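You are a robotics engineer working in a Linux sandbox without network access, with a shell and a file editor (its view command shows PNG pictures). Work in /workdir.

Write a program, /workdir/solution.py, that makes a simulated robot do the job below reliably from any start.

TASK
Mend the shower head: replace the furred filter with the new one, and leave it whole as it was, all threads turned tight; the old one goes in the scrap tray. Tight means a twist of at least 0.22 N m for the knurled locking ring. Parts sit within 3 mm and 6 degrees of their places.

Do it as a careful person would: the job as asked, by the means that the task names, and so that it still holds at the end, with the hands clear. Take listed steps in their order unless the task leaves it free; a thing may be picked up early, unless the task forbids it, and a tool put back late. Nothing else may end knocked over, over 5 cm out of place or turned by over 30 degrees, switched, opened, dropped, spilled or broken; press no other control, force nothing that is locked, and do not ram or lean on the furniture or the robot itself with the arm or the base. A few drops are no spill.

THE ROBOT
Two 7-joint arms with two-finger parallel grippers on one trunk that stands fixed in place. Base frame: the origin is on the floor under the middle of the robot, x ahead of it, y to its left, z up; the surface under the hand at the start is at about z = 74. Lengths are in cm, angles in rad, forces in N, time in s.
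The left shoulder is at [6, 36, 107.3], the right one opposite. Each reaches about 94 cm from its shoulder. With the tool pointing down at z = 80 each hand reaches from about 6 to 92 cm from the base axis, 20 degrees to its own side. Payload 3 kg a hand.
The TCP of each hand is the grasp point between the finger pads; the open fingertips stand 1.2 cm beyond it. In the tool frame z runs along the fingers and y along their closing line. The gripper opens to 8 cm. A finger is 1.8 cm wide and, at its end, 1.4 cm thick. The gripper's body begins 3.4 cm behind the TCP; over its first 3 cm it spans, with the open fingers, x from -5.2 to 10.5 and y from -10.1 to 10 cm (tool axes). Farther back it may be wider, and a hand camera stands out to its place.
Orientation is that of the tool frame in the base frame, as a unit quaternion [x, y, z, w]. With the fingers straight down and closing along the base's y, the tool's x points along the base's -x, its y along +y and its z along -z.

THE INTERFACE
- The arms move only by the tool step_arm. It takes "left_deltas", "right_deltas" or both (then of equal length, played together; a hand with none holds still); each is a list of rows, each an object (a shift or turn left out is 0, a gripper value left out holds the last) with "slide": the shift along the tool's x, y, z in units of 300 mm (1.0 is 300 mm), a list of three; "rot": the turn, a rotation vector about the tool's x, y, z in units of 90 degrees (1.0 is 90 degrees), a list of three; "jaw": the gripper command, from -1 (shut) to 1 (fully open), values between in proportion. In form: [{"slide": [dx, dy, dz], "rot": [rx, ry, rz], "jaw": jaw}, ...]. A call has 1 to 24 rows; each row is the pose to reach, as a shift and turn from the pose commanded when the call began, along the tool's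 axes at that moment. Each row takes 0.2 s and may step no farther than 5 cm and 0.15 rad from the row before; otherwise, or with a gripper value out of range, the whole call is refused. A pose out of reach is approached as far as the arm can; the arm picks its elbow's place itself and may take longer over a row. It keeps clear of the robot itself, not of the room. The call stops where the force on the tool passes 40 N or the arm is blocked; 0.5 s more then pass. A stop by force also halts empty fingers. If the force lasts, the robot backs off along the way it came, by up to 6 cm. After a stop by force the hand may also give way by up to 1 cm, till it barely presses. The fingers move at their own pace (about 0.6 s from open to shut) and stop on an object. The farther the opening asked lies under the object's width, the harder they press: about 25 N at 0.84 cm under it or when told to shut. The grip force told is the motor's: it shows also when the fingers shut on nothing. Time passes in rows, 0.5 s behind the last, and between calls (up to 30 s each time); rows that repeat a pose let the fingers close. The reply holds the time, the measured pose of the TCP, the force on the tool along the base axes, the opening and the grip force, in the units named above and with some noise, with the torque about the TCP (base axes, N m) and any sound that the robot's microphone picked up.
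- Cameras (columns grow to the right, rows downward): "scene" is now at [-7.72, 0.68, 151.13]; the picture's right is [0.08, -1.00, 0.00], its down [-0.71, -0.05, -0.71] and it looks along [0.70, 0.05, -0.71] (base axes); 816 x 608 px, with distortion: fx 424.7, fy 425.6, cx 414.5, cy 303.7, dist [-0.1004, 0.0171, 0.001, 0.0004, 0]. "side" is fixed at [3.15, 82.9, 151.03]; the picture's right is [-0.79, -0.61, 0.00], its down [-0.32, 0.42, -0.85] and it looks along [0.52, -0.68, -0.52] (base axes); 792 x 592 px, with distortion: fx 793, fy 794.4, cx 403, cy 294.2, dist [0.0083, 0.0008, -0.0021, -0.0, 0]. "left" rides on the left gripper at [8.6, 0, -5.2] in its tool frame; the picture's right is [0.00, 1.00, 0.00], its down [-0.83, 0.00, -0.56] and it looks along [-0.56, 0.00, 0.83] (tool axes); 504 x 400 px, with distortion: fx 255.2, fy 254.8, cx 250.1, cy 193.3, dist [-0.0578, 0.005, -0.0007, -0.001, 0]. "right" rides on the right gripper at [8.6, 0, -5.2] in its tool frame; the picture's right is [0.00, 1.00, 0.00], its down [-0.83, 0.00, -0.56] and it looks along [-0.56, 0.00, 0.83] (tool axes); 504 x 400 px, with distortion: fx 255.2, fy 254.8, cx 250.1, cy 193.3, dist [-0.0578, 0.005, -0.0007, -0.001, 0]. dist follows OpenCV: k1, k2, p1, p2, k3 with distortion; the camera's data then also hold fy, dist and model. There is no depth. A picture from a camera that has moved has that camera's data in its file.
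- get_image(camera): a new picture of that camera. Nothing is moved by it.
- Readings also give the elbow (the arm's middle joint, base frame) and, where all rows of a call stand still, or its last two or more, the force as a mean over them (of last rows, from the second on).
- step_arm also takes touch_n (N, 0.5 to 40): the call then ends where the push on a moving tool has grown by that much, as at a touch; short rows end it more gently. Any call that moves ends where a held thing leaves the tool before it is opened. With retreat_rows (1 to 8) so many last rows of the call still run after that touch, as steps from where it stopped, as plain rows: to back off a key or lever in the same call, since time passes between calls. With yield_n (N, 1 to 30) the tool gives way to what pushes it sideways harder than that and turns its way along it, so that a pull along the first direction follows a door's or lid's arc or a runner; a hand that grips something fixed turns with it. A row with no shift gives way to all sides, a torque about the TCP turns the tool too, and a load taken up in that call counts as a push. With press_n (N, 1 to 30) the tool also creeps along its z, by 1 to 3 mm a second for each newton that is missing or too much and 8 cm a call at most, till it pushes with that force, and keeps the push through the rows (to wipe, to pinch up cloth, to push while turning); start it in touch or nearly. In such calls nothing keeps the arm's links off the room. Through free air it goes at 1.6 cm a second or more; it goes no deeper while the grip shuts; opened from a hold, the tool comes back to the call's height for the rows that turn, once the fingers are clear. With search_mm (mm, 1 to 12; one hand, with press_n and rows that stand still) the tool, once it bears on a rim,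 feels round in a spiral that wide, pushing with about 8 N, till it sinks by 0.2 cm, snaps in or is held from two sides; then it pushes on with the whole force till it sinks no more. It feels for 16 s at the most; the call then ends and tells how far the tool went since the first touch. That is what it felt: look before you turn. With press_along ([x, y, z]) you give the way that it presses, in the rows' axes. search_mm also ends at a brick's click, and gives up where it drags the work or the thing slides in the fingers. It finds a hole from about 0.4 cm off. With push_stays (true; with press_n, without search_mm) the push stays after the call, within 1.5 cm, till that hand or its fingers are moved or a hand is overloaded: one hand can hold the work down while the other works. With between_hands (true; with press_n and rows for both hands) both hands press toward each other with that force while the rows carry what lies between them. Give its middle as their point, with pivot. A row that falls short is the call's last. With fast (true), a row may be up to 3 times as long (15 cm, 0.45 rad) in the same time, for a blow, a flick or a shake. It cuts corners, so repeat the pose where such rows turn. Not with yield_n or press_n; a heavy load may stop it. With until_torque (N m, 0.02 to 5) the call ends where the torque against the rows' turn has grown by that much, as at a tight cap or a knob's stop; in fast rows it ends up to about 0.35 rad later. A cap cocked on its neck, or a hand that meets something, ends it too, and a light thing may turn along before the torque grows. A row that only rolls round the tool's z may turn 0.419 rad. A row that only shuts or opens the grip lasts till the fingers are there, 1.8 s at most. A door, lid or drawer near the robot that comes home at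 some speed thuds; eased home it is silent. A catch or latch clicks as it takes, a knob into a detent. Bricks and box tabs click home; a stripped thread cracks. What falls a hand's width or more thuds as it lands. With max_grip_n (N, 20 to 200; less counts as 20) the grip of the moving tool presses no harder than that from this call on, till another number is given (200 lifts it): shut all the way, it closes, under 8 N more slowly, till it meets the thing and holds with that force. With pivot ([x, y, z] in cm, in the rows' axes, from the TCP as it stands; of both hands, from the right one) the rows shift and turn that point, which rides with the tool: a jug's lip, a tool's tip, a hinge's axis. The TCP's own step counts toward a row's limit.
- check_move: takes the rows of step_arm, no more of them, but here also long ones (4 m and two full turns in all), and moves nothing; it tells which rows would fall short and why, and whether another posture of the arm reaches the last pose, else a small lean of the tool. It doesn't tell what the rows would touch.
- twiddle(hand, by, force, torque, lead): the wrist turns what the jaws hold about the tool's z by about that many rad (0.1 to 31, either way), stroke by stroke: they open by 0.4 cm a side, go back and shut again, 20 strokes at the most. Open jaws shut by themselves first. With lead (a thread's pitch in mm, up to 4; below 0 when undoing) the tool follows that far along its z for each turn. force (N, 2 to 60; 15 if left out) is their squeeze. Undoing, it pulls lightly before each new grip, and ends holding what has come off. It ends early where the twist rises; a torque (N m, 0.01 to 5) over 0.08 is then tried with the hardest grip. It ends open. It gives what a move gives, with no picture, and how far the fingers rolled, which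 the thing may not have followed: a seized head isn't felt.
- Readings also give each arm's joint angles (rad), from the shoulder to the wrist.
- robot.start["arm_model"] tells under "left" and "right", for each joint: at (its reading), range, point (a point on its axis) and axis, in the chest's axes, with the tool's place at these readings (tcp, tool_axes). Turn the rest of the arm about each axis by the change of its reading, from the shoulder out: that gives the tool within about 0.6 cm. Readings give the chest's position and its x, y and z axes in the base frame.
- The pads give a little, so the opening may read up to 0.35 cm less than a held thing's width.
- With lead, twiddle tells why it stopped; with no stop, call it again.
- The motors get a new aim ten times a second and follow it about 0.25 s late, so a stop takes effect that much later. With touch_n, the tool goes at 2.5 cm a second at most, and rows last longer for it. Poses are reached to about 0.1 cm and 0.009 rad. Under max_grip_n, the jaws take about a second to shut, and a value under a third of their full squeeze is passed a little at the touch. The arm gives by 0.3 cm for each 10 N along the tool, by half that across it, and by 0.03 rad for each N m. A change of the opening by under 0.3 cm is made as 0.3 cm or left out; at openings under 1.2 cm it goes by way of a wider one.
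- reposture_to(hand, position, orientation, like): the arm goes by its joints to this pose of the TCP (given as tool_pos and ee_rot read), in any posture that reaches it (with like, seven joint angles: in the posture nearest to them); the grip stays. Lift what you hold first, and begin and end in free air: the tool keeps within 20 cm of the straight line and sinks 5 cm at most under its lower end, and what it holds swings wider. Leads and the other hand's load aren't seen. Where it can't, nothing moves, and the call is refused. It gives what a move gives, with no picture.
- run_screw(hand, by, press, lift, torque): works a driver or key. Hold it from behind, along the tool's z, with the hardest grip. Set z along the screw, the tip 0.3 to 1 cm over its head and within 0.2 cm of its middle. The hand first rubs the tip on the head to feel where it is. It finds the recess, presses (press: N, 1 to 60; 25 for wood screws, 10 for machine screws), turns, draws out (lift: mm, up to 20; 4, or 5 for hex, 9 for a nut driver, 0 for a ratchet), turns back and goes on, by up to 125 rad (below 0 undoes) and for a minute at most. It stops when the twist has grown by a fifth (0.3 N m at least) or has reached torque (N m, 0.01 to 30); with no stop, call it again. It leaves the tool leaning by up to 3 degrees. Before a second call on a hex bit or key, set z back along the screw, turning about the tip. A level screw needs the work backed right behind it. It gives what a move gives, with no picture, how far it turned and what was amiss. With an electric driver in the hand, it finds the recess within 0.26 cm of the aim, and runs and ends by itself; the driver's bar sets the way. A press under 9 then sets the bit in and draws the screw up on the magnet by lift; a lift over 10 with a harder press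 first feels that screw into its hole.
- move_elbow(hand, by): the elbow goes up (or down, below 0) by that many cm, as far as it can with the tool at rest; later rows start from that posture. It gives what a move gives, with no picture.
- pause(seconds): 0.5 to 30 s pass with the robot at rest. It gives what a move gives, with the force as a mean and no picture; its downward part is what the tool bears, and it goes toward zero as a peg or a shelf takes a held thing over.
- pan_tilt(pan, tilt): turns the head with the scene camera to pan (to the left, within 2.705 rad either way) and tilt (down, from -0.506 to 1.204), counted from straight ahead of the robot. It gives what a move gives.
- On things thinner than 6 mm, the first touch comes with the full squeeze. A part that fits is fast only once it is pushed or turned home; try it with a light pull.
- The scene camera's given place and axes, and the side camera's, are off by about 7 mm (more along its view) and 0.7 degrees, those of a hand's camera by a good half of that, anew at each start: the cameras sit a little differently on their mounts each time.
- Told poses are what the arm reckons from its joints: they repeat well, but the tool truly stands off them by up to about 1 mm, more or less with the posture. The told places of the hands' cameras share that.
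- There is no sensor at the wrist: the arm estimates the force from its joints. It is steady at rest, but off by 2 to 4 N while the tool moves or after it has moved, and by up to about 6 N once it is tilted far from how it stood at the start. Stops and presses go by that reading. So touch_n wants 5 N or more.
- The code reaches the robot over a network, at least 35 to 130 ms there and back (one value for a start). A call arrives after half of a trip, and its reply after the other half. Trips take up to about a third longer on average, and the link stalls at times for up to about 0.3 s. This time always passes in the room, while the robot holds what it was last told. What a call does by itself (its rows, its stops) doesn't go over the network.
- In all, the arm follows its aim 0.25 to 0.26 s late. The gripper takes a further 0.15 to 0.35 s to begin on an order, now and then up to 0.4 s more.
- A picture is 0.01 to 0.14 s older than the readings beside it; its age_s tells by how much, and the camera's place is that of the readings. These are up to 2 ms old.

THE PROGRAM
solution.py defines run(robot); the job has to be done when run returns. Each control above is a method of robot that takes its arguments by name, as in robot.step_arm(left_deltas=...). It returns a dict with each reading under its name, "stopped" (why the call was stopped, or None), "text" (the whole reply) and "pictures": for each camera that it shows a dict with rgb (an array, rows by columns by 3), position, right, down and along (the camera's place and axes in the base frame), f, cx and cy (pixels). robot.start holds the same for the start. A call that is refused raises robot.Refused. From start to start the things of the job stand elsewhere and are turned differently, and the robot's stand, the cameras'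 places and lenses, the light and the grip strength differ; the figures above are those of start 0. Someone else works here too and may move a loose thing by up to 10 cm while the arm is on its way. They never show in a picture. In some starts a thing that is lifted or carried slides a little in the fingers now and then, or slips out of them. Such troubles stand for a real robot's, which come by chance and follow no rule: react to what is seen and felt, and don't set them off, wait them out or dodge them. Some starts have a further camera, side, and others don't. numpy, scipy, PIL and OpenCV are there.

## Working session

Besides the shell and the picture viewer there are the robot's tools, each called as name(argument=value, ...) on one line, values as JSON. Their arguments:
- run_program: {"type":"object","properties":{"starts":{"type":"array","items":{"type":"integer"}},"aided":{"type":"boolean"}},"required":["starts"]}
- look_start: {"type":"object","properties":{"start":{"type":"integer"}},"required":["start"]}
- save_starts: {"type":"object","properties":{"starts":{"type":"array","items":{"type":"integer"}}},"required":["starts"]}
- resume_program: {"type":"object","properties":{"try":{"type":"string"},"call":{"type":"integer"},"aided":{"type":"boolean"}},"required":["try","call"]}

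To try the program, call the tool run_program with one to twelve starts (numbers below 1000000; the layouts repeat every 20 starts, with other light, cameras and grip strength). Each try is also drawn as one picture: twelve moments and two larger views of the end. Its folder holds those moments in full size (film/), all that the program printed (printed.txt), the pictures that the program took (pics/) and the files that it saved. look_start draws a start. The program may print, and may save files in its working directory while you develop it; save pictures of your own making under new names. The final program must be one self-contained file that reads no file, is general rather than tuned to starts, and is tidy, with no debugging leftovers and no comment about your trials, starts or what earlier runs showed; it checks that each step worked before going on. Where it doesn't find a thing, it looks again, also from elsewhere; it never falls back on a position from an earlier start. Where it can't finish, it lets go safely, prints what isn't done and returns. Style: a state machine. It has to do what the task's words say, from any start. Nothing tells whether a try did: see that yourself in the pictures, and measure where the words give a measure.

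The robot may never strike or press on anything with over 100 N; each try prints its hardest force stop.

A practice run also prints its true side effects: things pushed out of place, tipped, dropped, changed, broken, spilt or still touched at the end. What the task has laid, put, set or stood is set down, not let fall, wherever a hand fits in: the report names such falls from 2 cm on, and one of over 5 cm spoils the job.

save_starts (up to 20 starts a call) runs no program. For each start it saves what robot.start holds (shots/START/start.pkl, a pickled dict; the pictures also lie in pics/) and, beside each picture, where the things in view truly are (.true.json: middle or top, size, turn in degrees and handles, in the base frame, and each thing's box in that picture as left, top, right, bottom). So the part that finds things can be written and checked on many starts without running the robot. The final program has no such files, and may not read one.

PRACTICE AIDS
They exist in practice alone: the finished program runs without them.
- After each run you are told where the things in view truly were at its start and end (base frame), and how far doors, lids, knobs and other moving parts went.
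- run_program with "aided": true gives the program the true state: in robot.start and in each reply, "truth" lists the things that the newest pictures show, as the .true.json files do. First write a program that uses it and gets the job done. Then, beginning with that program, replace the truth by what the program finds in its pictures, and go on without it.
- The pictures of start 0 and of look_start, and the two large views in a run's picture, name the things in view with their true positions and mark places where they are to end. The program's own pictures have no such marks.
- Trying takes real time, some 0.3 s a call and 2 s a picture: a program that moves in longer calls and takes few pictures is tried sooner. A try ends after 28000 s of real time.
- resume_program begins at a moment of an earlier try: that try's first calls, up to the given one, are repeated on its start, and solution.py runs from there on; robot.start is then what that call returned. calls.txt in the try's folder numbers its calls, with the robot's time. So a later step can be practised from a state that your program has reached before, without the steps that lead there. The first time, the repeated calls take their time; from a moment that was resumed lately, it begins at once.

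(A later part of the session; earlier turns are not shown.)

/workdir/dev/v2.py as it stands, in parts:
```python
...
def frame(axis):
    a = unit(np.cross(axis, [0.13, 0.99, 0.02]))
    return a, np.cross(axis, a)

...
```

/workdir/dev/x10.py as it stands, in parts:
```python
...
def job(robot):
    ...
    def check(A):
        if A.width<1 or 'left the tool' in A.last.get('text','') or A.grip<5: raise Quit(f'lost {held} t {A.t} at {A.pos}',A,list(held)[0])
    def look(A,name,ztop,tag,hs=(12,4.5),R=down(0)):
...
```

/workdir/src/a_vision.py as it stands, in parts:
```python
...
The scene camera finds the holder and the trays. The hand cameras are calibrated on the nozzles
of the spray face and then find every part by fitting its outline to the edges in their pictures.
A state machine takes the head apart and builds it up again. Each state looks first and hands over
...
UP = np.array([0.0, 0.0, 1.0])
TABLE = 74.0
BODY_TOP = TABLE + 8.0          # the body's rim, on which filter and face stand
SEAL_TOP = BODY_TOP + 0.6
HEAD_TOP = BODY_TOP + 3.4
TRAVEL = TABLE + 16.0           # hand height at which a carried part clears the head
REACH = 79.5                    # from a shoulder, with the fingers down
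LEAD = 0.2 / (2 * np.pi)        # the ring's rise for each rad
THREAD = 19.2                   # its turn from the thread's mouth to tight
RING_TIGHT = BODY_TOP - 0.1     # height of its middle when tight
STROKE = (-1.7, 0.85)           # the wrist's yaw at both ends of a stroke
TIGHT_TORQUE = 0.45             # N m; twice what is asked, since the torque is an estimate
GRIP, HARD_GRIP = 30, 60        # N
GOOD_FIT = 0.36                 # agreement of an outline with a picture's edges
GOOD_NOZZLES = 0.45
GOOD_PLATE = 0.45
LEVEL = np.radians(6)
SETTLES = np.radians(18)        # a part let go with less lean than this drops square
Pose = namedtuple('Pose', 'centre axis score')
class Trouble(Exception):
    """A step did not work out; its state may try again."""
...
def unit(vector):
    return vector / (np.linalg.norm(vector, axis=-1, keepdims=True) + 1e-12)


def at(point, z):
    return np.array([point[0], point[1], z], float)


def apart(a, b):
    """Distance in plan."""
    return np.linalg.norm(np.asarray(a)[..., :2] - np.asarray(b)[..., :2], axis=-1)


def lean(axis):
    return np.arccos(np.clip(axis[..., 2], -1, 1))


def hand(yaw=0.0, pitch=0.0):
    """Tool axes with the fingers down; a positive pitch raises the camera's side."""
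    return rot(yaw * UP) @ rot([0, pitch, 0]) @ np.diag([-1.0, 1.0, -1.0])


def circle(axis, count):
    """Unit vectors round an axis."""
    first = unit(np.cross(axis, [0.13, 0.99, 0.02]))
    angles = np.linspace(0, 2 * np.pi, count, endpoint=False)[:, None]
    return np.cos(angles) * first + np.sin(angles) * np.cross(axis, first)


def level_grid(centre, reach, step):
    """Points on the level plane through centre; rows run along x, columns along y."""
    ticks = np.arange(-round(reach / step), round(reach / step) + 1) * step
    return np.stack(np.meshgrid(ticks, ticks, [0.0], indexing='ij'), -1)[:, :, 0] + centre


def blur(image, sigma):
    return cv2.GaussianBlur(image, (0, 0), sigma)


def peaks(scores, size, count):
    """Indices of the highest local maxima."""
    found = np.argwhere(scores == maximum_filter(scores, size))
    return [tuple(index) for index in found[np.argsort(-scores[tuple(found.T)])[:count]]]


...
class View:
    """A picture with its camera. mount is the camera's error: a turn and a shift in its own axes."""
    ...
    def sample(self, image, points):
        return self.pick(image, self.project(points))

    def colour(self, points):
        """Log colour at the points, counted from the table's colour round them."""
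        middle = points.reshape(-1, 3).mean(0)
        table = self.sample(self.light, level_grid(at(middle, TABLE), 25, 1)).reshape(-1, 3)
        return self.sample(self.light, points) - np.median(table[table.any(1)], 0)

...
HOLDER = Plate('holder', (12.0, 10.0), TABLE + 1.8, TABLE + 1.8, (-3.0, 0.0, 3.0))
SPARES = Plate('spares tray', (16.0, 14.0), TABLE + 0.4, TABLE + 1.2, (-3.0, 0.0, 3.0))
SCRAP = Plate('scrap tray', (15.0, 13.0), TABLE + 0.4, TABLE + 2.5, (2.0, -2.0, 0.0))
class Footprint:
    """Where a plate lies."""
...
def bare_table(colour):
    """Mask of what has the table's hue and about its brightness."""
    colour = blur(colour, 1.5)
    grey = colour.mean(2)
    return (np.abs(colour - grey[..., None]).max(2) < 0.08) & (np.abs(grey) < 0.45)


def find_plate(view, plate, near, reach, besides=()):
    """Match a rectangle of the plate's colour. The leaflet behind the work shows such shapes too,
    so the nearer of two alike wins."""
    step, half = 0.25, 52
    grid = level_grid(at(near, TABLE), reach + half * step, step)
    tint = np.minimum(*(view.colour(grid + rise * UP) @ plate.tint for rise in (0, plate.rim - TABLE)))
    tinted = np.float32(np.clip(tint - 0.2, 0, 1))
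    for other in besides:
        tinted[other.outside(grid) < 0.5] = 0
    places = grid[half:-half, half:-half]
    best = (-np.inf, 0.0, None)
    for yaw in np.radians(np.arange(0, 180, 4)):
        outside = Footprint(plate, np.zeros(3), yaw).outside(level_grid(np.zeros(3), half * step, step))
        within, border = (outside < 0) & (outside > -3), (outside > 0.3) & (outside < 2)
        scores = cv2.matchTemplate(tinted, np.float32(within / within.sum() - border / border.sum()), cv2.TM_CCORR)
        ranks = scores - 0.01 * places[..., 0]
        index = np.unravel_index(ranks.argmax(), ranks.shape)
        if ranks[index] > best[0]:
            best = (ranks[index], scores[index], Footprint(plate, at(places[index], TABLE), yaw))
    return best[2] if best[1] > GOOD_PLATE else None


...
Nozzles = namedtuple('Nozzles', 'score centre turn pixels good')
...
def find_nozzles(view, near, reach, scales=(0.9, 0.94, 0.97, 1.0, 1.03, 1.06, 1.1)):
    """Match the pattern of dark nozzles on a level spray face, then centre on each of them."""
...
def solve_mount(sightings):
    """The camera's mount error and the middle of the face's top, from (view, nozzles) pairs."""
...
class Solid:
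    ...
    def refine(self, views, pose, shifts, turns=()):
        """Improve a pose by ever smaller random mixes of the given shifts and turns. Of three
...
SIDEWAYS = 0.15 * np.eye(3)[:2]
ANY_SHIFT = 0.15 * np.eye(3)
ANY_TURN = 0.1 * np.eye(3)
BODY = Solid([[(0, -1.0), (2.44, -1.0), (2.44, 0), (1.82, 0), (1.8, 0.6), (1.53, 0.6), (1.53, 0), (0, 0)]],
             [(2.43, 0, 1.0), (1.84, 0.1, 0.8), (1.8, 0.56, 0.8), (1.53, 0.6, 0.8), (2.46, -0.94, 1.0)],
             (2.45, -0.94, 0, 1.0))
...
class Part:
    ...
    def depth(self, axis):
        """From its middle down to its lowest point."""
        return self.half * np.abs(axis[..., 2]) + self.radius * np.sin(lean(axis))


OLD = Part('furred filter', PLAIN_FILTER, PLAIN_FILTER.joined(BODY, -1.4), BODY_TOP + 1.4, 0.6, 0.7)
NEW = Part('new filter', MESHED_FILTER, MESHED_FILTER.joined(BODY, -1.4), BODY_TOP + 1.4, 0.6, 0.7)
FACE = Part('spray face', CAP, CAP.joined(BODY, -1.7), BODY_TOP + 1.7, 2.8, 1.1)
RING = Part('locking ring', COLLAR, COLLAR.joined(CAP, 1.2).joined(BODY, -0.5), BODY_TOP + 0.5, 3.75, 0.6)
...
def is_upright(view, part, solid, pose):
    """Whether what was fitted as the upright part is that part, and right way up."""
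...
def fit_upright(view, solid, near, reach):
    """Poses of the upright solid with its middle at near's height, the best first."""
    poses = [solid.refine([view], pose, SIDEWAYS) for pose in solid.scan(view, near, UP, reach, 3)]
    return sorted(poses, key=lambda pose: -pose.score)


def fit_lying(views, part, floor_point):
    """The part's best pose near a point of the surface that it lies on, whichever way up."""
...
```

```bash
cd /workdir; python3 - <<'EOF'
s=open('src/a_vision.py').read()
s=s.replace('''    best = (-np.inf, 0.0, None)
''','''    best, footprint = -np.inf, None
''').replace('''        ranks = scores - 0.01 * places[..., 0]
''','''        ranks = np.where(scores > GOOD_PLATE, scores - 0.015 * places[..., 0], -np.inf)
''').replace('''        if ranks[index] > best[0]:
            best = (ranks[index], scores[index], Footprint(plate, at(places[index], TABLE), yaw))
    return best[2] if best[1] > GOOD_PLATE else None
''','''        if ranks[index] > best:
            best, footprint = ranks[index], Footprint(plate, places[index], yaw)
    return footprint
''')
open('src/a_vision.py','w').write(s)
EOF
cat > src/b_job.py <<'EOF'


# ---------------------------------------------------------------------------------- arms

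Load = namedtuple('Load', 'part centre axis')       # a held part, in the tool's frame
Grasp = namedtuple('Grasp', 'position axes')


class Dropped(Trouble):
    def __init__(self, part):
        super().__init__(f'the {part.name} left the fingers')


def gripper_points(opening):
    """Points that outline the open gripper, in the tool's frame."""
    def box(xs, ys, zs):
        ticks = [np.linspace(low, high, int((high - low) / 1.5) + 2) for low, high in (xs, ys, zs)]
        return np.stack(np.meshgrid(*ticks), -1).reshape(-1, 3)

    inner = opening / 2
    finger = np.vstack([box((-0.9, 0.9), (inner, inner + 1.4), (-0.6, 1.2)),
                        box((-1.1, 1.1), (inner, inner + 2.6), (-3.4, -1.6))])
    return np.vstack([finger, finger * [1, -1, 1],
                      box((-2.6, 2.6), (-10.1, 10.1), (-6.4, -3.4)),
                      box((-5.2, 10.5), (-2.4, 2.4), (-6.4, -3.4)),
                      box((-5.2, 5.2), (-5.0, 5.0), (-16.0, -8.0))])


class Arm:
    """One arm with its gripper and camera. position and axes are the pose last commanded."""

    def __init__(self, robot, side):
        self.robot, self.side = robot, side
        self.sign = 1 if side == 'left' else -1
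        self.shoulder = np.array([6.0, 36.0 * self.sign, 107.3])
        self.home = np.array([42.0, 42.0 * self.sign, TABLE + 30])
        self.mount = np.zeros(6)
        self.load = None
        self.read(robot.start)
        self.position, self.axes = self.tool, self.tool_axes

    def read(self, reply):
        self.tool = np.array(reply[f'{self.side}_tool_pos'], float)
        self.tool_axes = Rotation.from_quat(reply[f'{self.side}_ee_rot']).as_matrix()
        self.opening = reply[f'{self.side}_gripper_width']
        self.squeeze = reply[f'{self.side}_finger_force']

    @property
    def yaw(self):
        return np.arctan2(-self.tool_axes[0, 1], self.tool_axes[1, 1])

    def holds(self, part):
        return abs(self.opening - part.width) < 0.5 and self.squeeze > 5

    def within_reach(self, point):
        """The nearest place over which the hand can stand."""
        distance = apart(point, self.shoulder)
        return at(self.shoulder + (point - self.shoulder) * min(1, REACH / distance), point[2])

    def row(self, position, axes):
        return dict(slide=list(self.axes.T @ (position - self.position) / 30),
                    rot=list(Rotation.from_matrix(self.axes.T @ axes).as_rotvec() / (np.pi / 2)))

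    def can_pass(self, poses):
        reply = self.robot.check_move(**{f'{self.side}_deltas': [self.row(*pose) for pose in poses]})
        return 'every row is in reach' in reply['text']

    def play(self, rows, **options):
        reply = self.robot.step_arm(**{f'{self.side}_deltas': rows}, **options)
        self.read(reply)
        return reply['stopped']

    def move(self, position=None, axes=None, stride=4.0, turn=0.13, rest=0, **options):
        """Go straight to a pose in rows of at most stride and turn. Returns whether a touch or a
        twist that the options ask for ended the move."""
        position = self.position if position is None else np.array(position, float)
        axes = self.axes if axes is None else axes
        while True:
            shift = self.axes.T @ (position - self.position)
            twist = Rotation.from_matrix(self.axes.T @ axes).as_rotvec()
            if turn > 0.15:
                twist[:2] = 0       # only rows that just roll may be this long
            needed = max(1, int(np.ceil(max(np.linalg.norm(shift) / stride, np.linalg.norm(twist) / turn))))
            shares = np.arange(1, min(needed, 24 - rest) + 1) / needed
            stopped = self.play([dict(slide=list(shift * share / 30), rot=list(twist * share / (np.pi / 2)))
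                                 for share in [*shares, *[shares[-1]] * rest]], **options)
            self.position = self.position + self.axes @ shift * shares[-1]
            self.axes = self.axes @ rot(twist * shares[-1])
            if stopped or 'press_n' in options or np.linalg.norm(self.tool - self.position) > 0.4:
                self.position, self.axes = self.tool, self.tool_axes
                position = position if stopped or shares[-1] < 1 else self.tool
            elif not options and turn <= 0.15:
                self.position = self.position + 0.25 * (self.tool - self.position)
                drift = Rotation.from_matrix(self.tool_axes @ self.axes.T).as_rotvec()
                self.axes = rot(0.25 * drift) @ self.axes
            if self.load and (not self.holds(self.load.part) or 'left the tool' in str(stopped)):
                raise Dropped(self.load.part)
            if stopped and not options:
                raise Trouble(f'the {self.side} arm was stopped: {stopped}')
            if stopped or shares[-1] == 1:
                return bool(stopped)

    def rise(self, height=TRAVEL):
        if self.position[2] < height - 0.3:
            self.move(at(self.position, height), stride=1.5 if self.load else 3.0)

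    def travel(self, position, axes=hand()):
        """Up, across and down, by way of the middle of the wrist's range if the turn is long."""
        self.rise(max(TRAVEL, min(position[2], TRAVEL + 4)))
        if abs(np.arctan2(-axes[0, 1], axes[1, 1]) - self.yaw) > 3.0:
            self.move(axes=hand())
        self.move(at(position, max(position[2], TRAVEL)), axes)
        if position[2] < TRAVEL:
            self.move(position, stride=2.5)

    def go_home(self):
        if np.linalg.norm(self.position - self.home) > 1:
            self.travel(self.home)

    def open(self, width=8.0):
        self.load = None
        self.play([dict(jaw=min(width / 4 - 1, 1.0))])

    def shut(self, force=GRIP):
        self.play([dict(jaw=-1.0)], max_grip_n=force)

    def look(self):
        return View(self.robot.get_image(camera=self.side)['pictures'][self.side], self.mount)

    def look_over(self, point, height=TRAVEL, yaw=0.0):
        self.travel(self.within_reach(at(point, height)), hand(yaw))
        return self.look()

    def held_pose(self):
        return Pose(self.tool + self.tool_axes @ self.load.centre, self.tool_axes @ self.load.axis, 1.0)

    def measure_load(self, view):
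        """See how the held part sits between the fingers, in which it may have slid."""
        x, y, z = self.tool_axes.T
        solid, held = self.load.part.solid, self.held_pose()
        pose = max((solid.refine([view], held._replace(centre=held.centre - slid * UP),
                                 [0.12 * x, 0.05 * y, 0.2 * z], [0.05 * y]) for slid in (0, 0.5, 1.0)),
                   key=lambda pose: pose.score)
        if pose.score < 0.6 * GOOD_FIT:
            raise Trouble(f'the {self.load.part.name} sits askew in the fingers')
        self.load = self.load._replace(centre=self.tool_axes.T @ (pose.centre - self.tool),
                                       axis=self.tool_axes.T @ pose.axis)
        return pose


# ---------------------------------------------------------------------------------- the bench

class Bench:
    """What stands on the table, and the grasps and places that this leaves free."""
    AREA = level_grid(np.array([60.0, 0.0, TABLE]), 55, 0.5)

    def __init__(self):
        self.plates = {}            # plate: footprint
        self.places = {}            # part: where its middle was last seen or let go
        self.head = None            # the head's axis, at the height of the body's rim
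        self.scene_error = np.zeros(3)
        self.backdrop = None        # the table as the scene camera first saw it
        self.room = None            # distance from what is not bare table

    def record(self, view):
        self.backdrop = view.sample(view.light, self.AREA + 1.5 * UP)
        self.room = 0.5 * cv2.distanceTransform(np.uint8(bare_table(view.colour(self.AREA))), cv2.DIST_L2, 3)

    def changes(self, view):
        """Places where the scene camera sees something other than at first."""
        change = view.sample(view.light, self.AREA + 1.5 * UP) - self.backdrop
        change = blur(change - np.median(change, (0, 1)), 1.0)
        amount = blur((change ** 2).mean(2), 2.0)
        return [self.AREA[index] - self.scene_error for index in peaks(amount, 11, 12)
                if amount[index] > 8 * np.median(amount)]

    def move_head(self, centre):
        self.plates[HOLDER].centre = at(centre, TABLE)
        for part, place in self.places.items():
            if self.head is not None and self.on_head(place):
                self.places[part] = at(centre, place[2])
        self.head = at(centre, BODY_TOP)

    def on_head(self, centre):
        return apart(centre, self.head) < 3.0 and centre[2] > BODY_TOP - 1.5

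    def floor(self, point):
        """Height of the surface at a point."""
        return max([TABLE] + [plate.floor for plate, print_ in self.plates.items() if print_.outside(point) < 0])

    def heights(self, points, part, centre):
        """Height of whatever stands under each point, with a margin, apart from the part at centre."""
        heights = np.full(points.shape[:-1], TABLE)
        for plate, footprint in self.plates.items():
            outside = footprint.outside(points)
            heights = np.maximum(heights, np.where(outside < -1.0, plate.floor, plate.rim) * (outside < 0.5))
        radius, top = (2.6, SEAL_TOP - 0.2) if self.on_head(centre) else (3.2, HEAD_TOP)
        heights = np.maximum(heights, top * (apart(points, self.head) < radius))
        for other, place in self.places.items():
            if other is not part and not self.on_head(place):
                heights = np.maximum(heights, (TABLE + 4.0) * (apart(points, place) < other.radius + 0.8))
        return heights

    def clearance(self, positions, axes, part, centre):
        """How far the open gripper stays over everything at each of these poses."""
        points = gripper_points(min(part.width + 2.2, 8.0)) @ axes.transpose(0, 2, 1) + positions[:, None]
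        return (points[..., 2] - self.heights(points, part, centre)).min(1)

    def free_spot(self, part):
        """A place on the bare table in front of the head, clear of the other parts."""
        spots = self.AREA - self.scene_error
        room = np.minimum(self.room, apart(spots, self.head) - 8.0)
        for footprint in self.plates.values():
            room = np.minimum(room, footprint.outside(spots))
        for other, place in self.places.items():
            if other is not part:
                room = np.minimum(room, apart(spots, place) - 5.0)
        wanted = np.array([min(self.head[0] - 16, 50), 0.5 * self.head[1] + 3])
        cost = apart(spots, wanted) + 10 * np.maximum(7.0 - room, 0) + 100 * (spots[..., 0] > self.head[0] - 6)
        return spots[np.unravel_index(cost.argmin(), cost.shape)]

    @staticmethod
    def rests(load, floor):
        """Ways to set a held part down so that it settles square: (cost, pitch, tool height), the
        best first. Upright is best, then on its side, from where it can be stood up."""
        options = []
        outline = gripper_points(load.part.width)
        for pitch in np.arange(-0.6, 1.2, 0.05):
            axes = hand(0, pitch)
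            tilt = lean(axes @ load.axis)
            quarters = round(tilt / (np.pi / 2))
            miss = abs(tilt - quarters * np.pi / 2)
            height = floor + load.part.depth(axes @ load.axis) - axes[2] @ load.centre
            if miss < SETTLES and height + (outline @ axes[2]).min() > floor + 0.15:
                options.append((10 * quarters + 4 * miss + 0.2 * abs(pitch), pitch, height))
        return sorted(options)

    def grasps(self, part, pose):
        """Free grasps of a part, the best first: those from which it can be set down upright, then
        those with the hand most nearly straight."""
        yaws = list(np.arange(-7, 8) * 0.25)
        if LEVEL < lean(pose.axis) < np.pi - LEVEL:
            heading = np.arctan2(pose.axis[1], pose.axis[0])
            yaws += [yaw for yaw in heading + np.pi * np.arange(-1, 2) if abs(yaw) < 1.8]
        options = []
        for yaw in yaws:
            closing = hand(yaw)[:, 1]
            roll = closing @ pose.axis
            if abs(roll) > 0.35:
                continue
            closing = unit(closing - roll * pose.axis)
            under = unit(closing[2] * closing - UP)
            for pitch in np.arange(-6, 12) * 0.1:
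                z = rot(pitch * closing) @ under
                grip = pose.centre - np.sign(z @ pose.axis) * part.grip * pose.axis
                for back in (0.0, 0.3, 0.6):
                    cost = 0.3 * abs(yaw) + abs(pitch) + 3 * abs(roll) + 2 * back
                    options.append((cost, Grasp(grip - back * z, np.c_[np.cross(closing, z), closing, z])))
        positions, axes = (np.array([grasp[i] for _, grasp in options]) for i in (0, 1))
        clear = np.minimum(*(self.clearance(positions - away * axes[:, :, 2], axes, part, pose.centre)
                             for away in (0, 3)))
        ranked = []
        for (cost, grasp), gap in zip(options, clear):
            rests = self.rests(load_of(part, pose, grasp), TABLE) if gap > 0.05 else []
            if rests:
                ranked.append((cost + rests[0][0] + 3 * max(0.25 - gap, 0), grasp))
        return [grasp for _, grasp in sorted(ranked, key=lambda pair: pair[0])]


def load_of(part, pose, grasp):
    return Load(part, grasp.axes.T @ (pose.centre - grasp.position), grasp.axes.T @ pose.axis)


# ---------------------------------------------------------------------------------- the job

class State(Enum):
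    SURVEY = 'find the head and the trays'
    CALIBRATE = 'measure the head with the hand cameras'
    UNSCREW = 'unscrew the locking ring'
    REMOVE_RING = 'set the locking ring aside'
    REMOVE_FACE = 'set the spray face aside'
    SCRAP_FILTER = 'put the furred filter in the scrap tray'
    FIT_FILTER = 'fit the new filter'
    FIT_FACE = 'fit the spray face'
    FIT_RING = 'put the locking ring on'
    TIGHTEN = 'turn the locking ring tight'
    INSPECT = 'check the closed head'
    DONE = 'done'


class Job:
    """The state machine. Each state is a method that returns the next state."""
    MOST_VISITS = 8

    def __init__(self, robot):
        self.robot = robot
        self.left, self.right = Arm(robot, 'left'), Arm(robot, 'right')
        self.bench = Bench()
        self.engaged = THREAD       # how far the ring is screwed on
        self.scrapped = False       # whether the furred filter was set down in its tray

    def run(self):
        state, visits = State.SURVEY, Counter()
        while state is not State.DONE and visits[state] < self.MOST_VISITS:
            visits[state] += 1
            try:
                state = getattr(self, state.name.lower())()
            except (Trouble, self.robot.Refused) as trouble:
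                print(f'While trying to {state.value}: {trouble}.')
                self.let_go()
        for arm in (self.left, self.right):
            arm.go_home()
        states = list(State)
        undone = [later.value for later in states[states.index(state):-1]]
        print('Not done: ' + '; '.join(undone) + '.' if undone else 'The shower head is mended.')

    # ------------------------------------------------------------------ states

    def survey(self):
        bench = self.bench
        view = self.find_plates()
        bench.record(view)
        bench.move_head(bench.plates[HOLDER].centre)
        bench.places = {part: at(bench.head, part.seat) for part in (OLD, FACE, RING)}
        bench.places[NEW] = at(bench.plates[SPARES].centre, SPARES.floor + NEW.half)
        return State.CALIBRATE

    def calibrate(self):
        bench = self.bench
        seen = bench.head
        for arm in (self.right, self.left):
            self.use(arm)
            top, sightings = at(bench.head, HEAD_TOP), []
            for yaw, rise in ((0, 12), (0, 4.6), (0.9, 4.6), (-1.7, 10), (-1.7, 4.6)):
                view = arm.look_over(top, HEAD_TOP + rise, yaw * arm.sign)
                nozzles = find_nozzles(view, top, 1.5 if sightings else 12)
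                if nozzles.score > GOOD_NOZZLES:
                    top = nozzles.centre
                    sightings.append((view, nozzles))
                elif not sightings:
                    print('The spray face is not where the scene camera showed it.')
                    return State.SURVEY
            if len(sightings) < 4:
                raise Trouble('the nozzles do not show from all sides')
            arm.mount, top = solve_mount(sightings)
            bench.move_head(top)
        if apart(seen, bench.head) < 4:
            bench.scene_error = seen - bench.head
            for plate in (SPARES, SCRAP):
                bench.plates[plate].centre = bench.plates[plate].centre - bench.scene_error
        return State.UNSCREW

    def unscrew(self):
        """Turn the ring off in strokes. It is free once the face stays down when the ring is lifted."""
        arm, (low, high) = self.use(self.left), STROKE
        head = self.find_head(arm, FACE.seated, FACE.seat, yaw=low)
        arm.open()
        arm.move(self.ring_grip(), stride=2)
        for stroke in range(12):
            self.grip_ring(arm, HARD_GRIP if stroke == 0 else GRIP)
            self.engaged = max(self.engaged - (high - low), 0)
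            grip = self.ring_grip()
            last = self.engaged == 0
            arm.move(grip + 0.15 * last * UP, hand(high), turn=0.15 if stroke == 0 or last else 0.3)
            if last:
                arm.move(grip + 1.0 * UP, stride=0.4)
                if self.face_stays(arm, head):
                    arm.load = Load(RING, RING.grip * UP, -UP)
                    self.put_down(arm, self.bench.free_spot(RING))
                    return State.REMOVE_RING
                arm.move(grip, stride=0.4)
            arm.open(7.2)
            arm.move(grip, hand(low), turn=0.4)
        raise Trouble('the ring does not come free')

    def remove_ring(self):
        return State.REMOVE_FACE if self.is_aside(RING) else State.REMOVE_RING

    def remove_face(self):
        return State.SCRAP_FILTER if self.is_aside(FACE) else State.REMOVE_FACE

    def scrap_filter(self):
        arm, tray = self.right, self.bench.plates[SCRAP]
        pose = self.locate(OLD)
        in_tray = tray.outside(pose.centre) < -1.0 and pose.centre[2] < SCRAP.rim
        if in_tray and self.scrapped:
            return State.FIT_FILTER
        self.scrapped = False
        if self.take(arm, OLD, pose):
            self.put_down(arm, self.find_scrap_tray(arm))
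            self.scrapped = True
        elif in_tray:
            return State.FIT_FILTER
        else:
            self.set_aside(OLD, pose)
        return State.SCRAP_FILTER

    def fit_filter(self):
        return State.FIT_FACE if self.is_fitted(NEW, BODY, BODY_TOP) else State.FIT_FILTER

    def fit_face(self):
        return State.FIT_RING if self.is_fitted(FACE, NEW.seated, NEW.seat) else State.FIT_FACE

    def fit_ring(self):
        return State.TIGHTEN if self.is_fitted(RING, FACE.seated, FACE.seat) else State.FIT_RING

    def tighten(self):
        """Press the ring into the thread's mouth, then follow the thread down until the twist rises."""
        arm, (low, high) = self.use(self.left), STROKE
        self.find_head(arm, FACE.seated, FACE.seat, yaw=high)
        arm.open()
        arm.move(self.ring_grip(), stride=2)
        while self.engaged < THREAD + 6:
            ending = self.engaged > THREAD - 5
            self.grip_ring(arm, HARD_GRIP if ending else GRIP)
            start = arm.yaw
            if self.engaged == 0:
                resisted = arm.move(axes=hand(low), press_n=4, until_torque=TIGHT_TORQUE)
            else:
                resisted = arm.move(self.ring_grip(high - low), hand(low), turn=0.13 if ending else 0.3,
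                                    until_torque=TIGHT_TORQUE)
            turned = start - arm.yaw
            self.engaged += turned
            if resisted and (self.engaged > THREAD - 1.0 or turned < 0.5):
                arm.open()
                return State.INSPECT
            arm.open(7.2)
            arm.move(self.ring_grip(), hand(high), turn=0.4)
        print('The ring turns on without getting tight.')
        arm.open()
        self.engaged = THREAD
        return State.UNSCREW if self.ring_height(arm) < RING_TIGHT + 0.3 else State.REMOVE_RING

    def inspect(self):
        arm = self.use(self.left)
        if self.ring_height(arm) < RING_TIGHT + 0.3:
            return State.DONE
        print('The ring is tight but not down on the face.')
        return State.UNSCREW

    # ------------------------------------------------------------------ looking

    def use(self, arm):
        """Clear the work for one arm."""
        (self.right if arm is self.left else self.left).go_home()
        return arm

    def arms_for(self, part, point):
        """Both arms, first the one that should look at or take a part lying there."""
        usual, other = (self.right, self.left) if part is OLD else (self.left, self.right)
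        distance = apart(point, usual.shoulder)
        return (other, usual) if distance > max(REACH + 3, apart(point, other.shoulder)) else (usual, other)

    def scene(self):
        for arm in (self.left, self.right):
            arm.go_home()
        return View(self.robot.get_image(camera='scene')['pictures']['scene'])

    def find_plates(self):
        for pan, tilt in ((0.0, 0.8), (0.3, 0.9), (-0.3, 0.7)):
            self.robot.pan_tilt(pan=pan, tilt=tilt)
            view, found = self.scene(), []
            for plate in (SCRAP, SPARES, HOLDER):
                found.append(find_plate(view, plate, (60, 0), 45, found))
                if found[-1] is None:
                    break
            else:
                self.bench.plates = {footprint.plate: footprint for footprint in found}
                return view
        raise Trouble('the holder or a tray does not show')

    def find_head(self, arm, solid, level, yaw=0.0):
        """Look for the head by what is now its top, and end over it. A held part is kept out of
        the line of sight."""
        bench = self.bench
        offset, height = (1.5 * np.array([np.cos(yaw), np.sin(yaw), 0]), level + 9) if arm.load else (0, TRAVEL)
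        for reach, rise in ((1.5, 0), (12, 8), (1.5, 0), (None, None), (12, 8), (1.5, 0)):
            if reach is None:
                holder = find_plate(self.scene(), HOLDER, (60, 0), 45, [bench.plates[SPARES]])
                if holder:
                    bench.move_head(holder.centre - bench.scene_error)
                continue
            self.view = arm.look_over(bench.head + offset, max(height, TRAVEL) + rise, yaw)
            pose = fit_upright(self.view, solid, at(bench.head, level), reach)[0]
            if pose.score > GOOD_FIT:
                bench.move_head(pose.centre)
                if rise == 0:
                    return bench.head
        raise Trouble('the head does not show')

    def find_scrap_tray(self, arm):
        bench = self.bench
        for height in (TRAVEL, TRAVEL + 12):
            tray = find_plate(arm.look_over(bench.plates[SCRAP].centre, height), SCRAP, bench.plates[SCRAP].centre, 12)
            if tray:
                break
        else:
            tray = find_plate(self.scene(), SCRAP, (60, 0), 45)
            if tray is None:
                raise Trouble('the scrap tray does not show')
        bench.plates[SCRAP] = tray
        return at(tray.centre, SCRAP.floor)

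    def locate(self, part):
        """Find a part: upright near where it was last, or else lying anyhow wherever it may have got to."""
        bench = self.bench
        last = bench.places[part]
        pose = self.find_standing(part, last)
        if pose is None:
            print(f'Searching for the {part.name}.')
            pose = next(filter(None, (self.find_lying(part, point) for point in self.suspects(part, last))), None)
        if pose is None:
            raise Trouble(f'the {part.name} is nowhere to be seen')
        bench.places[part] = pose.centre
        return pose

    def find_standing(self, part, near):
        bench = self.bench
        arm = self.use(self.arms_for(part, near)[0])
        arm.open()
        if bench.on_head(near):
            view = arm.look_over(bench.head)
            pose = fit_upright(view, part.seated, at(bench.head, part.seat), 1.5)[0]
            free = part.seated.refine([view], pose, ANY_SHIFT, ANY_TURN)
            if (is_upright(view, part, part.seated, pose)
                    and abs(free.centre[2] - part.seat) < 0.35 and lean(free.axis) < LEVEL):
                bench.move_head(pose.centre)
                return pose
        for reach in (2, 12, 2):
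            view = arm.look_over(near)
            for pose in fit_upright(view, part.solid, at(near, bench.floor(near) + part.half), reach):
                if is_upright(view, part, part.solid, pose):
                    near = pose.centre
                    free = part.solid.refine([view], pose, ANY_SHIFT, ANY_TURN)
                    if reach == 2 and abs(free.centre[2] - near[2]) < 0.7 and lean(free.axis) < 1.5 * LEVEL:
                        return pose
                    break
        return None

    def find_lying(self, part, point):
        arm = self.use(self.arms_for(part, point)[0])
        views = [arm.look_over(point, max(TRAVEL, point[2] + 10), yaw) for yaw in (0, 1.2, -1.2)]
        pose = fit_lying(views, part, point)
        if pose and apart(pose.centre, point) > 2.5:
            views = [arm.look_over(pose.centre, max(TRAVEL, point[2] + 10), yaw) for yaw in (-1.2, 0, 1.2)]
            pose = fit_lying(views, part, at(pose.centre, point[2]))
        return pose

    def suspects(self, part, last):
        """Points of surfaces on which a lost part may lie, the likeliest first."""
        bench = self.bench

        def surface(point):
            return at(point, bench.floor(point))

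        by_head = apart(last, bench.head) < 8
        if by_head:
            yield bench.head + 1.0 * UP
        if apart(last, bench.head) > 4:
            yield surface(last)
        others = [place for other, place in bench.places.items() if other is not part]
        for point in sorted(bench.changes(self.scene()), key=lambda point: apart(point, last)):
            if min(apart(point, place) for place in [bench.head, *others]) > 3.5:
                yield surface(point)
        for radius, count in ((5, 5), (10, 10)):
            for out in sorted(circle(UP, count), key=lambda out: -out[0]):
                if by_head or out[0] > 0.7:
                    yield surface(bench.head + radius * out)

    def face_stays(self, arm, head):
        view = arm.look()
        down, lifted = (FACE.solid.refine([view], Pose(at(head, FACE.seat + rise), UP, 0), SIDEWAYS / 2).score
                        for rise in (0, 0.9))
        return down > lifted

    def ring_height(self, arm):
        """Height of the ring's middle on the head, from two sides."""
        views = [arm.look_over(self.bench.head, yaw=yaw) for yaw in (-1.2, 0.0)]
        head = fit_upright(views[1], FACE.seated, at(self.bench.head, FACE.seat), 1.5)[0]
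        pose = max((RING.seated.refine(views, Pose(at(head.centre, level), UP, 0), ANY_SHIFT * [0.5, 0.5, 1])
                    for level in (RING_TIGHT, RING.seat)), key=lambda pose: pose.score)
        if min(head.score, pose.score) < 0.6 * GOOD_FIT:
            raise Trouble('the ring does not show on the head')
        return pose.centre[2]

    # ------------------------------------------------------------------ handling

    def ring_grip(self, further=0.0):
        """Where the hand holds the ring, now or after a further turn."""
        return at(self.bench.head, RING_TIGHT + 0.55 + LEAD * max(THREAD - self.engaged - further, 0))

    @staticmethod
    def grip_ring(arm, force):
        arm.shut(force)
        if not arm.holds(RING):
            raise Trouble('the fingers did not close on the ring')

    def take(self, arm, part, pose):
        """Grip a part. Returns False if this arm has no free grasp of it."""
        bench = self.bench
        for grasp in bench.grasps(part, pose)[:40]:
            before = grasp.position - 4 * grasp.axes[:, 2]
            if arm.can_pass([(at(before, TRAVEL), grasp.axes), (before, grasp.axes), grasp]):
                break
        else:
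            return False
        self.use(arm).open(part.width + 2.2)
        arm.travel(before, grasp.axes)
        solid = part.seated if bench.on_head(pose.centre) else part.solid
        close = solid.refine([arm.look()], pose, SIDEWAYS)
        if close.score < 0.7 * GOOD_FIT:
            raise Trouble(f'the {part.name} is no longer where it was seen')
        if arm.move(grasp.position + close.centre - pose.centre, stride=0.8, touch_n=10):
            raise Trouble(f'the hand met something on its way to the {part.name}')
        arm.shut()
        if not arm.holds(part):
            raise Trouble(f'the fingers did not close on the {part.name}')
        arm.load = load_of(part, pose, grasp)
        return True

    def put_down(self, arm, spot):
        """Set the held part down on a surface, as nearly upright as the hand can."""
        load, part = arm.load, arm.load.part
        arm.rise()
        for _, pitch, height in self.bench.rests(load, spot[2]):
            axes = hand(0, pitch)
            position = at(spot - axes @ load.centre, height)
            if arm.can_pass([(at(position, TRAVEL), axes), (position, axes)]):
                break
        else:
            raise Trouble(f'the hand cannot set the {part.name} down there')
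        arm.travel(position + 2.0 * UP, axes)
        arm.move(position - 0.6 * UP, stride=0.3, touch_n=5)
        self.release(arm)

    def release(self, arm):
        part = arm.load.part
        self.bench.places[part] = arm.held_pose().centre
        arm.open(part.width + 2.2)
        arm.move(arm.position - 3 * arm.axes[:, 2], stride=1.5)
        arm.rise()

    def set_aside(self, part, pose):
        for arm in self.arms_for(part, pose.centre):
            if self.take(arm, part, pose):
                return self.put_down(arm, self.bench.free_spot(part))
        raise Trouble(f'neither hand can get at the {part.name}')

    def is_aside(self, part):
        """Whether the part is seen standing clear of the head; if not, it is moved."""
        pose = self.locate(part)
        if apart(pose.centre, self.bench.head) > 10 and lean(pose.axis) < LEVEL:
            return True
        self.set_aside(part, pose)
        return False

    def is_fitted(self, part, base, base_level):
        """Whether the part is seen in its seat; if not, it is put there, or first stood up."""
        arm, pose = self.left, self.locate(part)
        on_head = self.bench.on_head(pose.centre)
        if on_head and abs(pose.centre[2] - part.seat) < 0.3 and lean(pose.axis) < LEVEL:
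            return True
        if on_head or lean(pose.axis) > LEVEL or not self.take(arm, part, pose):
            self.set_aside(part, pose)
        elif lean(-arm.load.axis) > LEVEL:
            self.put_down(arm, self.bench.free_spot(part))
        else:
            self.insert(arm, base, base_level)
        return False

    def insert(self, arm, base, base_level):
        """Lower the held part into its seat by touch; if it stops short, feel round for the way in."""
        part = arm.load.part
        head = self.find_head(arm, base, base_level)
        if lean(arm.measure_load(self.view).axis) > LEVEL:
            raise Trouble(f'the {part.name} has turned in the fingers')
        seated = at(head, part.seat) - hand() @ arm.load.centre
        arm.move(at(seated, arm.position[2]))
        arm.move(seated + (part.entry + 1.0) * UP, stride=1.5)
        arm.move(seated - 0.5 * UP, stride=0.3, touch_n=5)
        if arm.measure_load(arm.look()).centre[2] > part.seat + 0.3:
            arm.move(rest=3, press_n=8, search_mm=3)
            if arm.measure_load(arm.look()).centre[2] > part.seat + 0.3:
                raise Trouble(f'the {part.name} does not go into its seat')
        self.release(arm)

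    def let_go(self):
        """After trouble, set down what is still held and bring the empty hands up."""
        for arm in (self.left, self.right):
            for spot in (True, False):
                try:
                    if arm.load and arm.holds(arm.load.part) and spot:
                        self.put_down(arm, self.bench.free_spot(arm.load.part))
                    elif arm.load and arm.holds(arm.load.part):
                        arm.move(at(arm.position, TABLE), stride=0.5, touch_n=5)
                    if arm.load:
                        self.bench.places[arm.load.part] = arm.held_pose().centre
                    arm.open()
                    arm.rise()
                    break
                except (Trouble, self.robot.Refused) as trouble:
                    print(f'While letting go: {trouble}.')


def run(robot):
    Job(robot).run()
EOF
cat > src/z_dev.py <<'EOF'


# ================= development harness (not part of the final program)
import pickle as _pk, time as _time, traceback as _tb, os as _os
_LOG = open('log.txt', 'w')
np.set_printoptions(precision=2, suppress=True, linewidth=200)
_S = dict(t=0, n=0, calls=0, truth={}, depth=0)
def _log(*a):
    print(f"{_S['t']:6.1f} #{_S['calls']}", '  ' * _S['depth'], *a, file=_LOG); _LOG.flush()
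_print = print
def print(*a, **k):
    if 'file' not in k: _log('PRINT', *a)
    _print(*a, **k)
def _fmt(v):
    if isinstance(v, Pose): return f'Pose({v.centre} lean {np.degrees(lean(v.axis)):.0f} head {np.degrees(np.arctan2(v.axis[1], v.axis[0])):.0f} s {v.score:.2f})'
    if isinstance(v, Part): return v.name
    if isinstance(v, Arm): return v.side
    if isinstance(v, Nozzles): return f'Nozzles({v.score:.2f} {v.centre})'
    if isinstance(v, Footprint): return f'{v.plate.name} {v.centre} {np.degrees(v.yaw):.0f}'
    if isinstance(v, Plate): return v.name
    if isinstance(v, Grasp): return f'Grasp({v.position} z {v.axes[:, 2]} y {v.axes[:, 1]})'
    if isinstance(v, (list, tuple)): return '[' + ', '.join(_fmt(x) for x in v[:3]) + ']'
    if isinstance(v, View): return 'view'
    if isinstance(v, (Solid, Job, Bench)): return ''
    if isinstance(v, (float, np.floating)): return f'{v:.2f}'
    return str(v)
def _trace(owner, name, enter=False):
    f = owner[name] if isinstance(owner, dict) else getattr(owner, name)
    def g(*a, **k):
        if enter: _log('>', name, *map(_fmt, a)); _S['depth'] += 1
        try: r = f(*a, **k)
        except Trouble as e: _log('!', name, e); raise
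        finally: _S['depth'] -= enter
        _log('<' if enter else '=', name, *([] if enter else map(_fmt, a)), '->', _fmt(r)); return r
    if isinstance(owner, dict): owner[name] = g
    else: setattr(owner, name, g)
for _n in [s.name.lower() for s in State][:-1] + 'find_head find_scrap_tray locate find_standing find_lying take put_down insert let_go ring_height'.split(): _trace(Job, _n, True)
for _n in 'find_plate find_nozzles solve_mount fit_upright fit_lying is_upright'.split(): _trace(globals(), _n)
_trace(Job, 'face_stays'); _trace(Arm, 'measure_load'); _trace(Bench, 'free_spot'); _trace(Bench, 'changes')
class _Robot:
    def __init__(s, r): s.r = r; s.start = r.start; s.Refused = r.Refused; s.job = None
    def __getattr__(s, name):
        def call(**k):
            if name == 'step_arm' and INJECT: k = INJECT(s, k)
            _S['calls'] += 1
            rep = getattr(s.r, name)(**k); _S['t'] = rep.get('t', _S['t'])
            if name == 'get_image':
                d = dict(rep['pictures'][k['camera']]); d['rgb'] = cv2.imencode('.png', d['rgb'])[1]; d['truth'] = rep.get('truth'); d['cam'] = k['camera']
                d['mount'] = getattr(s.job, k['camera']).mount if k['camera'] != 'scene' else np.zeros(6)
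                _S['n'] += 1; _pk.dump(d, open(f"{_S['n']:03d}.pkl", 'wb'))
                _log('pic', _S['n'], k['camera'], ' | '.join(f"{t['name'].split()[-1] if 'filter' not in t['name'] else t['name'][:3]} {t['centre']} t{t['tilt']}" for t in rep.get('truth') or [] if 'centre' in t and t['name'].split()[-1] in ('filter', 'face', 'ring', 'body')))
            elif name == 'step_arm':
                side = 'left' if 'left_deltas' in k else 'right'
                keys = ('t:', 'left_', 'right_', 'chest', 'head pan', 'left joints', 'right joints', 'taken')
                x = ' | '.join(l for l in rep['text'].split('\n') if not l.startswith(keys))
                o = {a: b for a, b in k.items() if 'deltas' not in a}
                if x or o: _log('.', side, o, rep[side + '_tool_pos'], 'F', rep[side + '_ft_force'], 'M', rep[side + '_moment'], 'w', rep[side + '_gripper_width'], rep[side + '_finger_force'], x[:250])
            elif name == 'check_move' and 'every row' not in rep['text']: _log('check', rep['text'][:160].replace('\n', ' '))
            return rep
        return call
INJECT = None
def run(robot):
    r = _Robot(robot); r.job = Job(r); t0 = _time.time()
    try: r.job.run()
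    except Exception: _print(_tb.format_exc()[-1200:])
    _print('t', _S['t'], 'real', round(_time.time() - t0))
EOF
cat src/a_vision.py src/b_job.py src/z_dev.py > solution.py; python3 -c "import solution"; rm -f log.txt; wc -l solution.py
```

```text
1218 solution.py
```

run_program(starts=[8], aided=true)

```text
start 8: the program ran to its end; ended at 630 s after 403 calls; force stops 0; side effects: none; picture: runs/025_start8/film.png
truly, at the start (base frame, cm): shower head holder middle [56.8, -13.3, 75.8], turned -120.0 degrees; shower head body middle [56.8, -13.3, 79.2], turned -120.0 degrees; new filter middle [59.8, 13.7, 75.8], turned -77.0 degrees; spray face middle [56.8, -13.3, 83.7], turned -120.0 degrees; knurled locking ring middle [56.8, -13.3, 81.9], turned -120.0 degrees; scrap tray top [60.4, -36.7, 74.4], turned -97.0 degrees; scrap tray middle [60.4, -36.7, 75.2], turned -97.0 degrees; spares tray middle [59.8, 13.7, 74.6], turned -77.0 degrees; guest towel middle [64.4, -63.5, 76.4], its own corners [[52.7, -59.5, 74.7], [54.3, -69.9, 74.7], [75.1, -69.9, 76.5], [76.9, -57.5, 78.9]], 26% lying open; laundry tub middle [64.5, -63.7, 77.2], turned -90.0 degrees
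truly, at the end (base frame, cm): shower head holder middle [56.8, -13.3, 75.8], turned -120.0 degrees; shower head body middle [56.8, -13.3, 79.2], turned -118.0 degrees; new filter middle [56.8, -13.3, 83.4], turned -77.0 degrees; spray face middle [56.8, -13.3, 83.7], turned -117.0 degrees; knurled locking ring middle [56.8, -13.3, 82.5], turned -76.0 degrees; furred filter middle [60.3, -36.8, 75.8], turned -116.0 degrees; scrap tray top [60.4, -36.7, 74.4], turned -97.0 degrees; scrap tray middle [60.4, -36.7, 75.2], turned -97.0 degrees; guest towel middle [64.4, -63.5, 76.4], its own corners [[52.7, -59.5, 74.7], [54.3, -69.9, 74.7], [75.1, -69.9, 76.5], [76.9, -57.5, 78.9]], 26% lying open; laundry tub middle [64.5, -63.7, 77.2], turned -90.0 degrees; spares tray middle [59.8, 13.7, 74.6], turned -77.0 degrees
Searching for the furred filter.
Searching for the locking ring.
While trying to put the locking ring on: neither hand can get at the locking ring.
Searching for the locking ring.
While trying to put the locking ring on: the locking ring is no longer where it was seen.
Searching for the locking ring.
While trying to put the locking ring on: the locking ring is no longer where it was seen.
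Searching for the locking ring.
While trying to put the locking ring on: neither hand can get at the locking ring.
Searching for the locking ring.
While trying to put the locking ring on: the locking ring is no longer where it was seen.
Searching for the locking ring.
While trying to put the locking ring on: the locking ring is no longer where it was seen.
Searching for the locking ring.
While trying to put the locking ring on: the locking ring is no longer where it was seen.
Not done: put the locking ring on; turn the locking ring tight; check the closed head.
t 630.4 real 696
```

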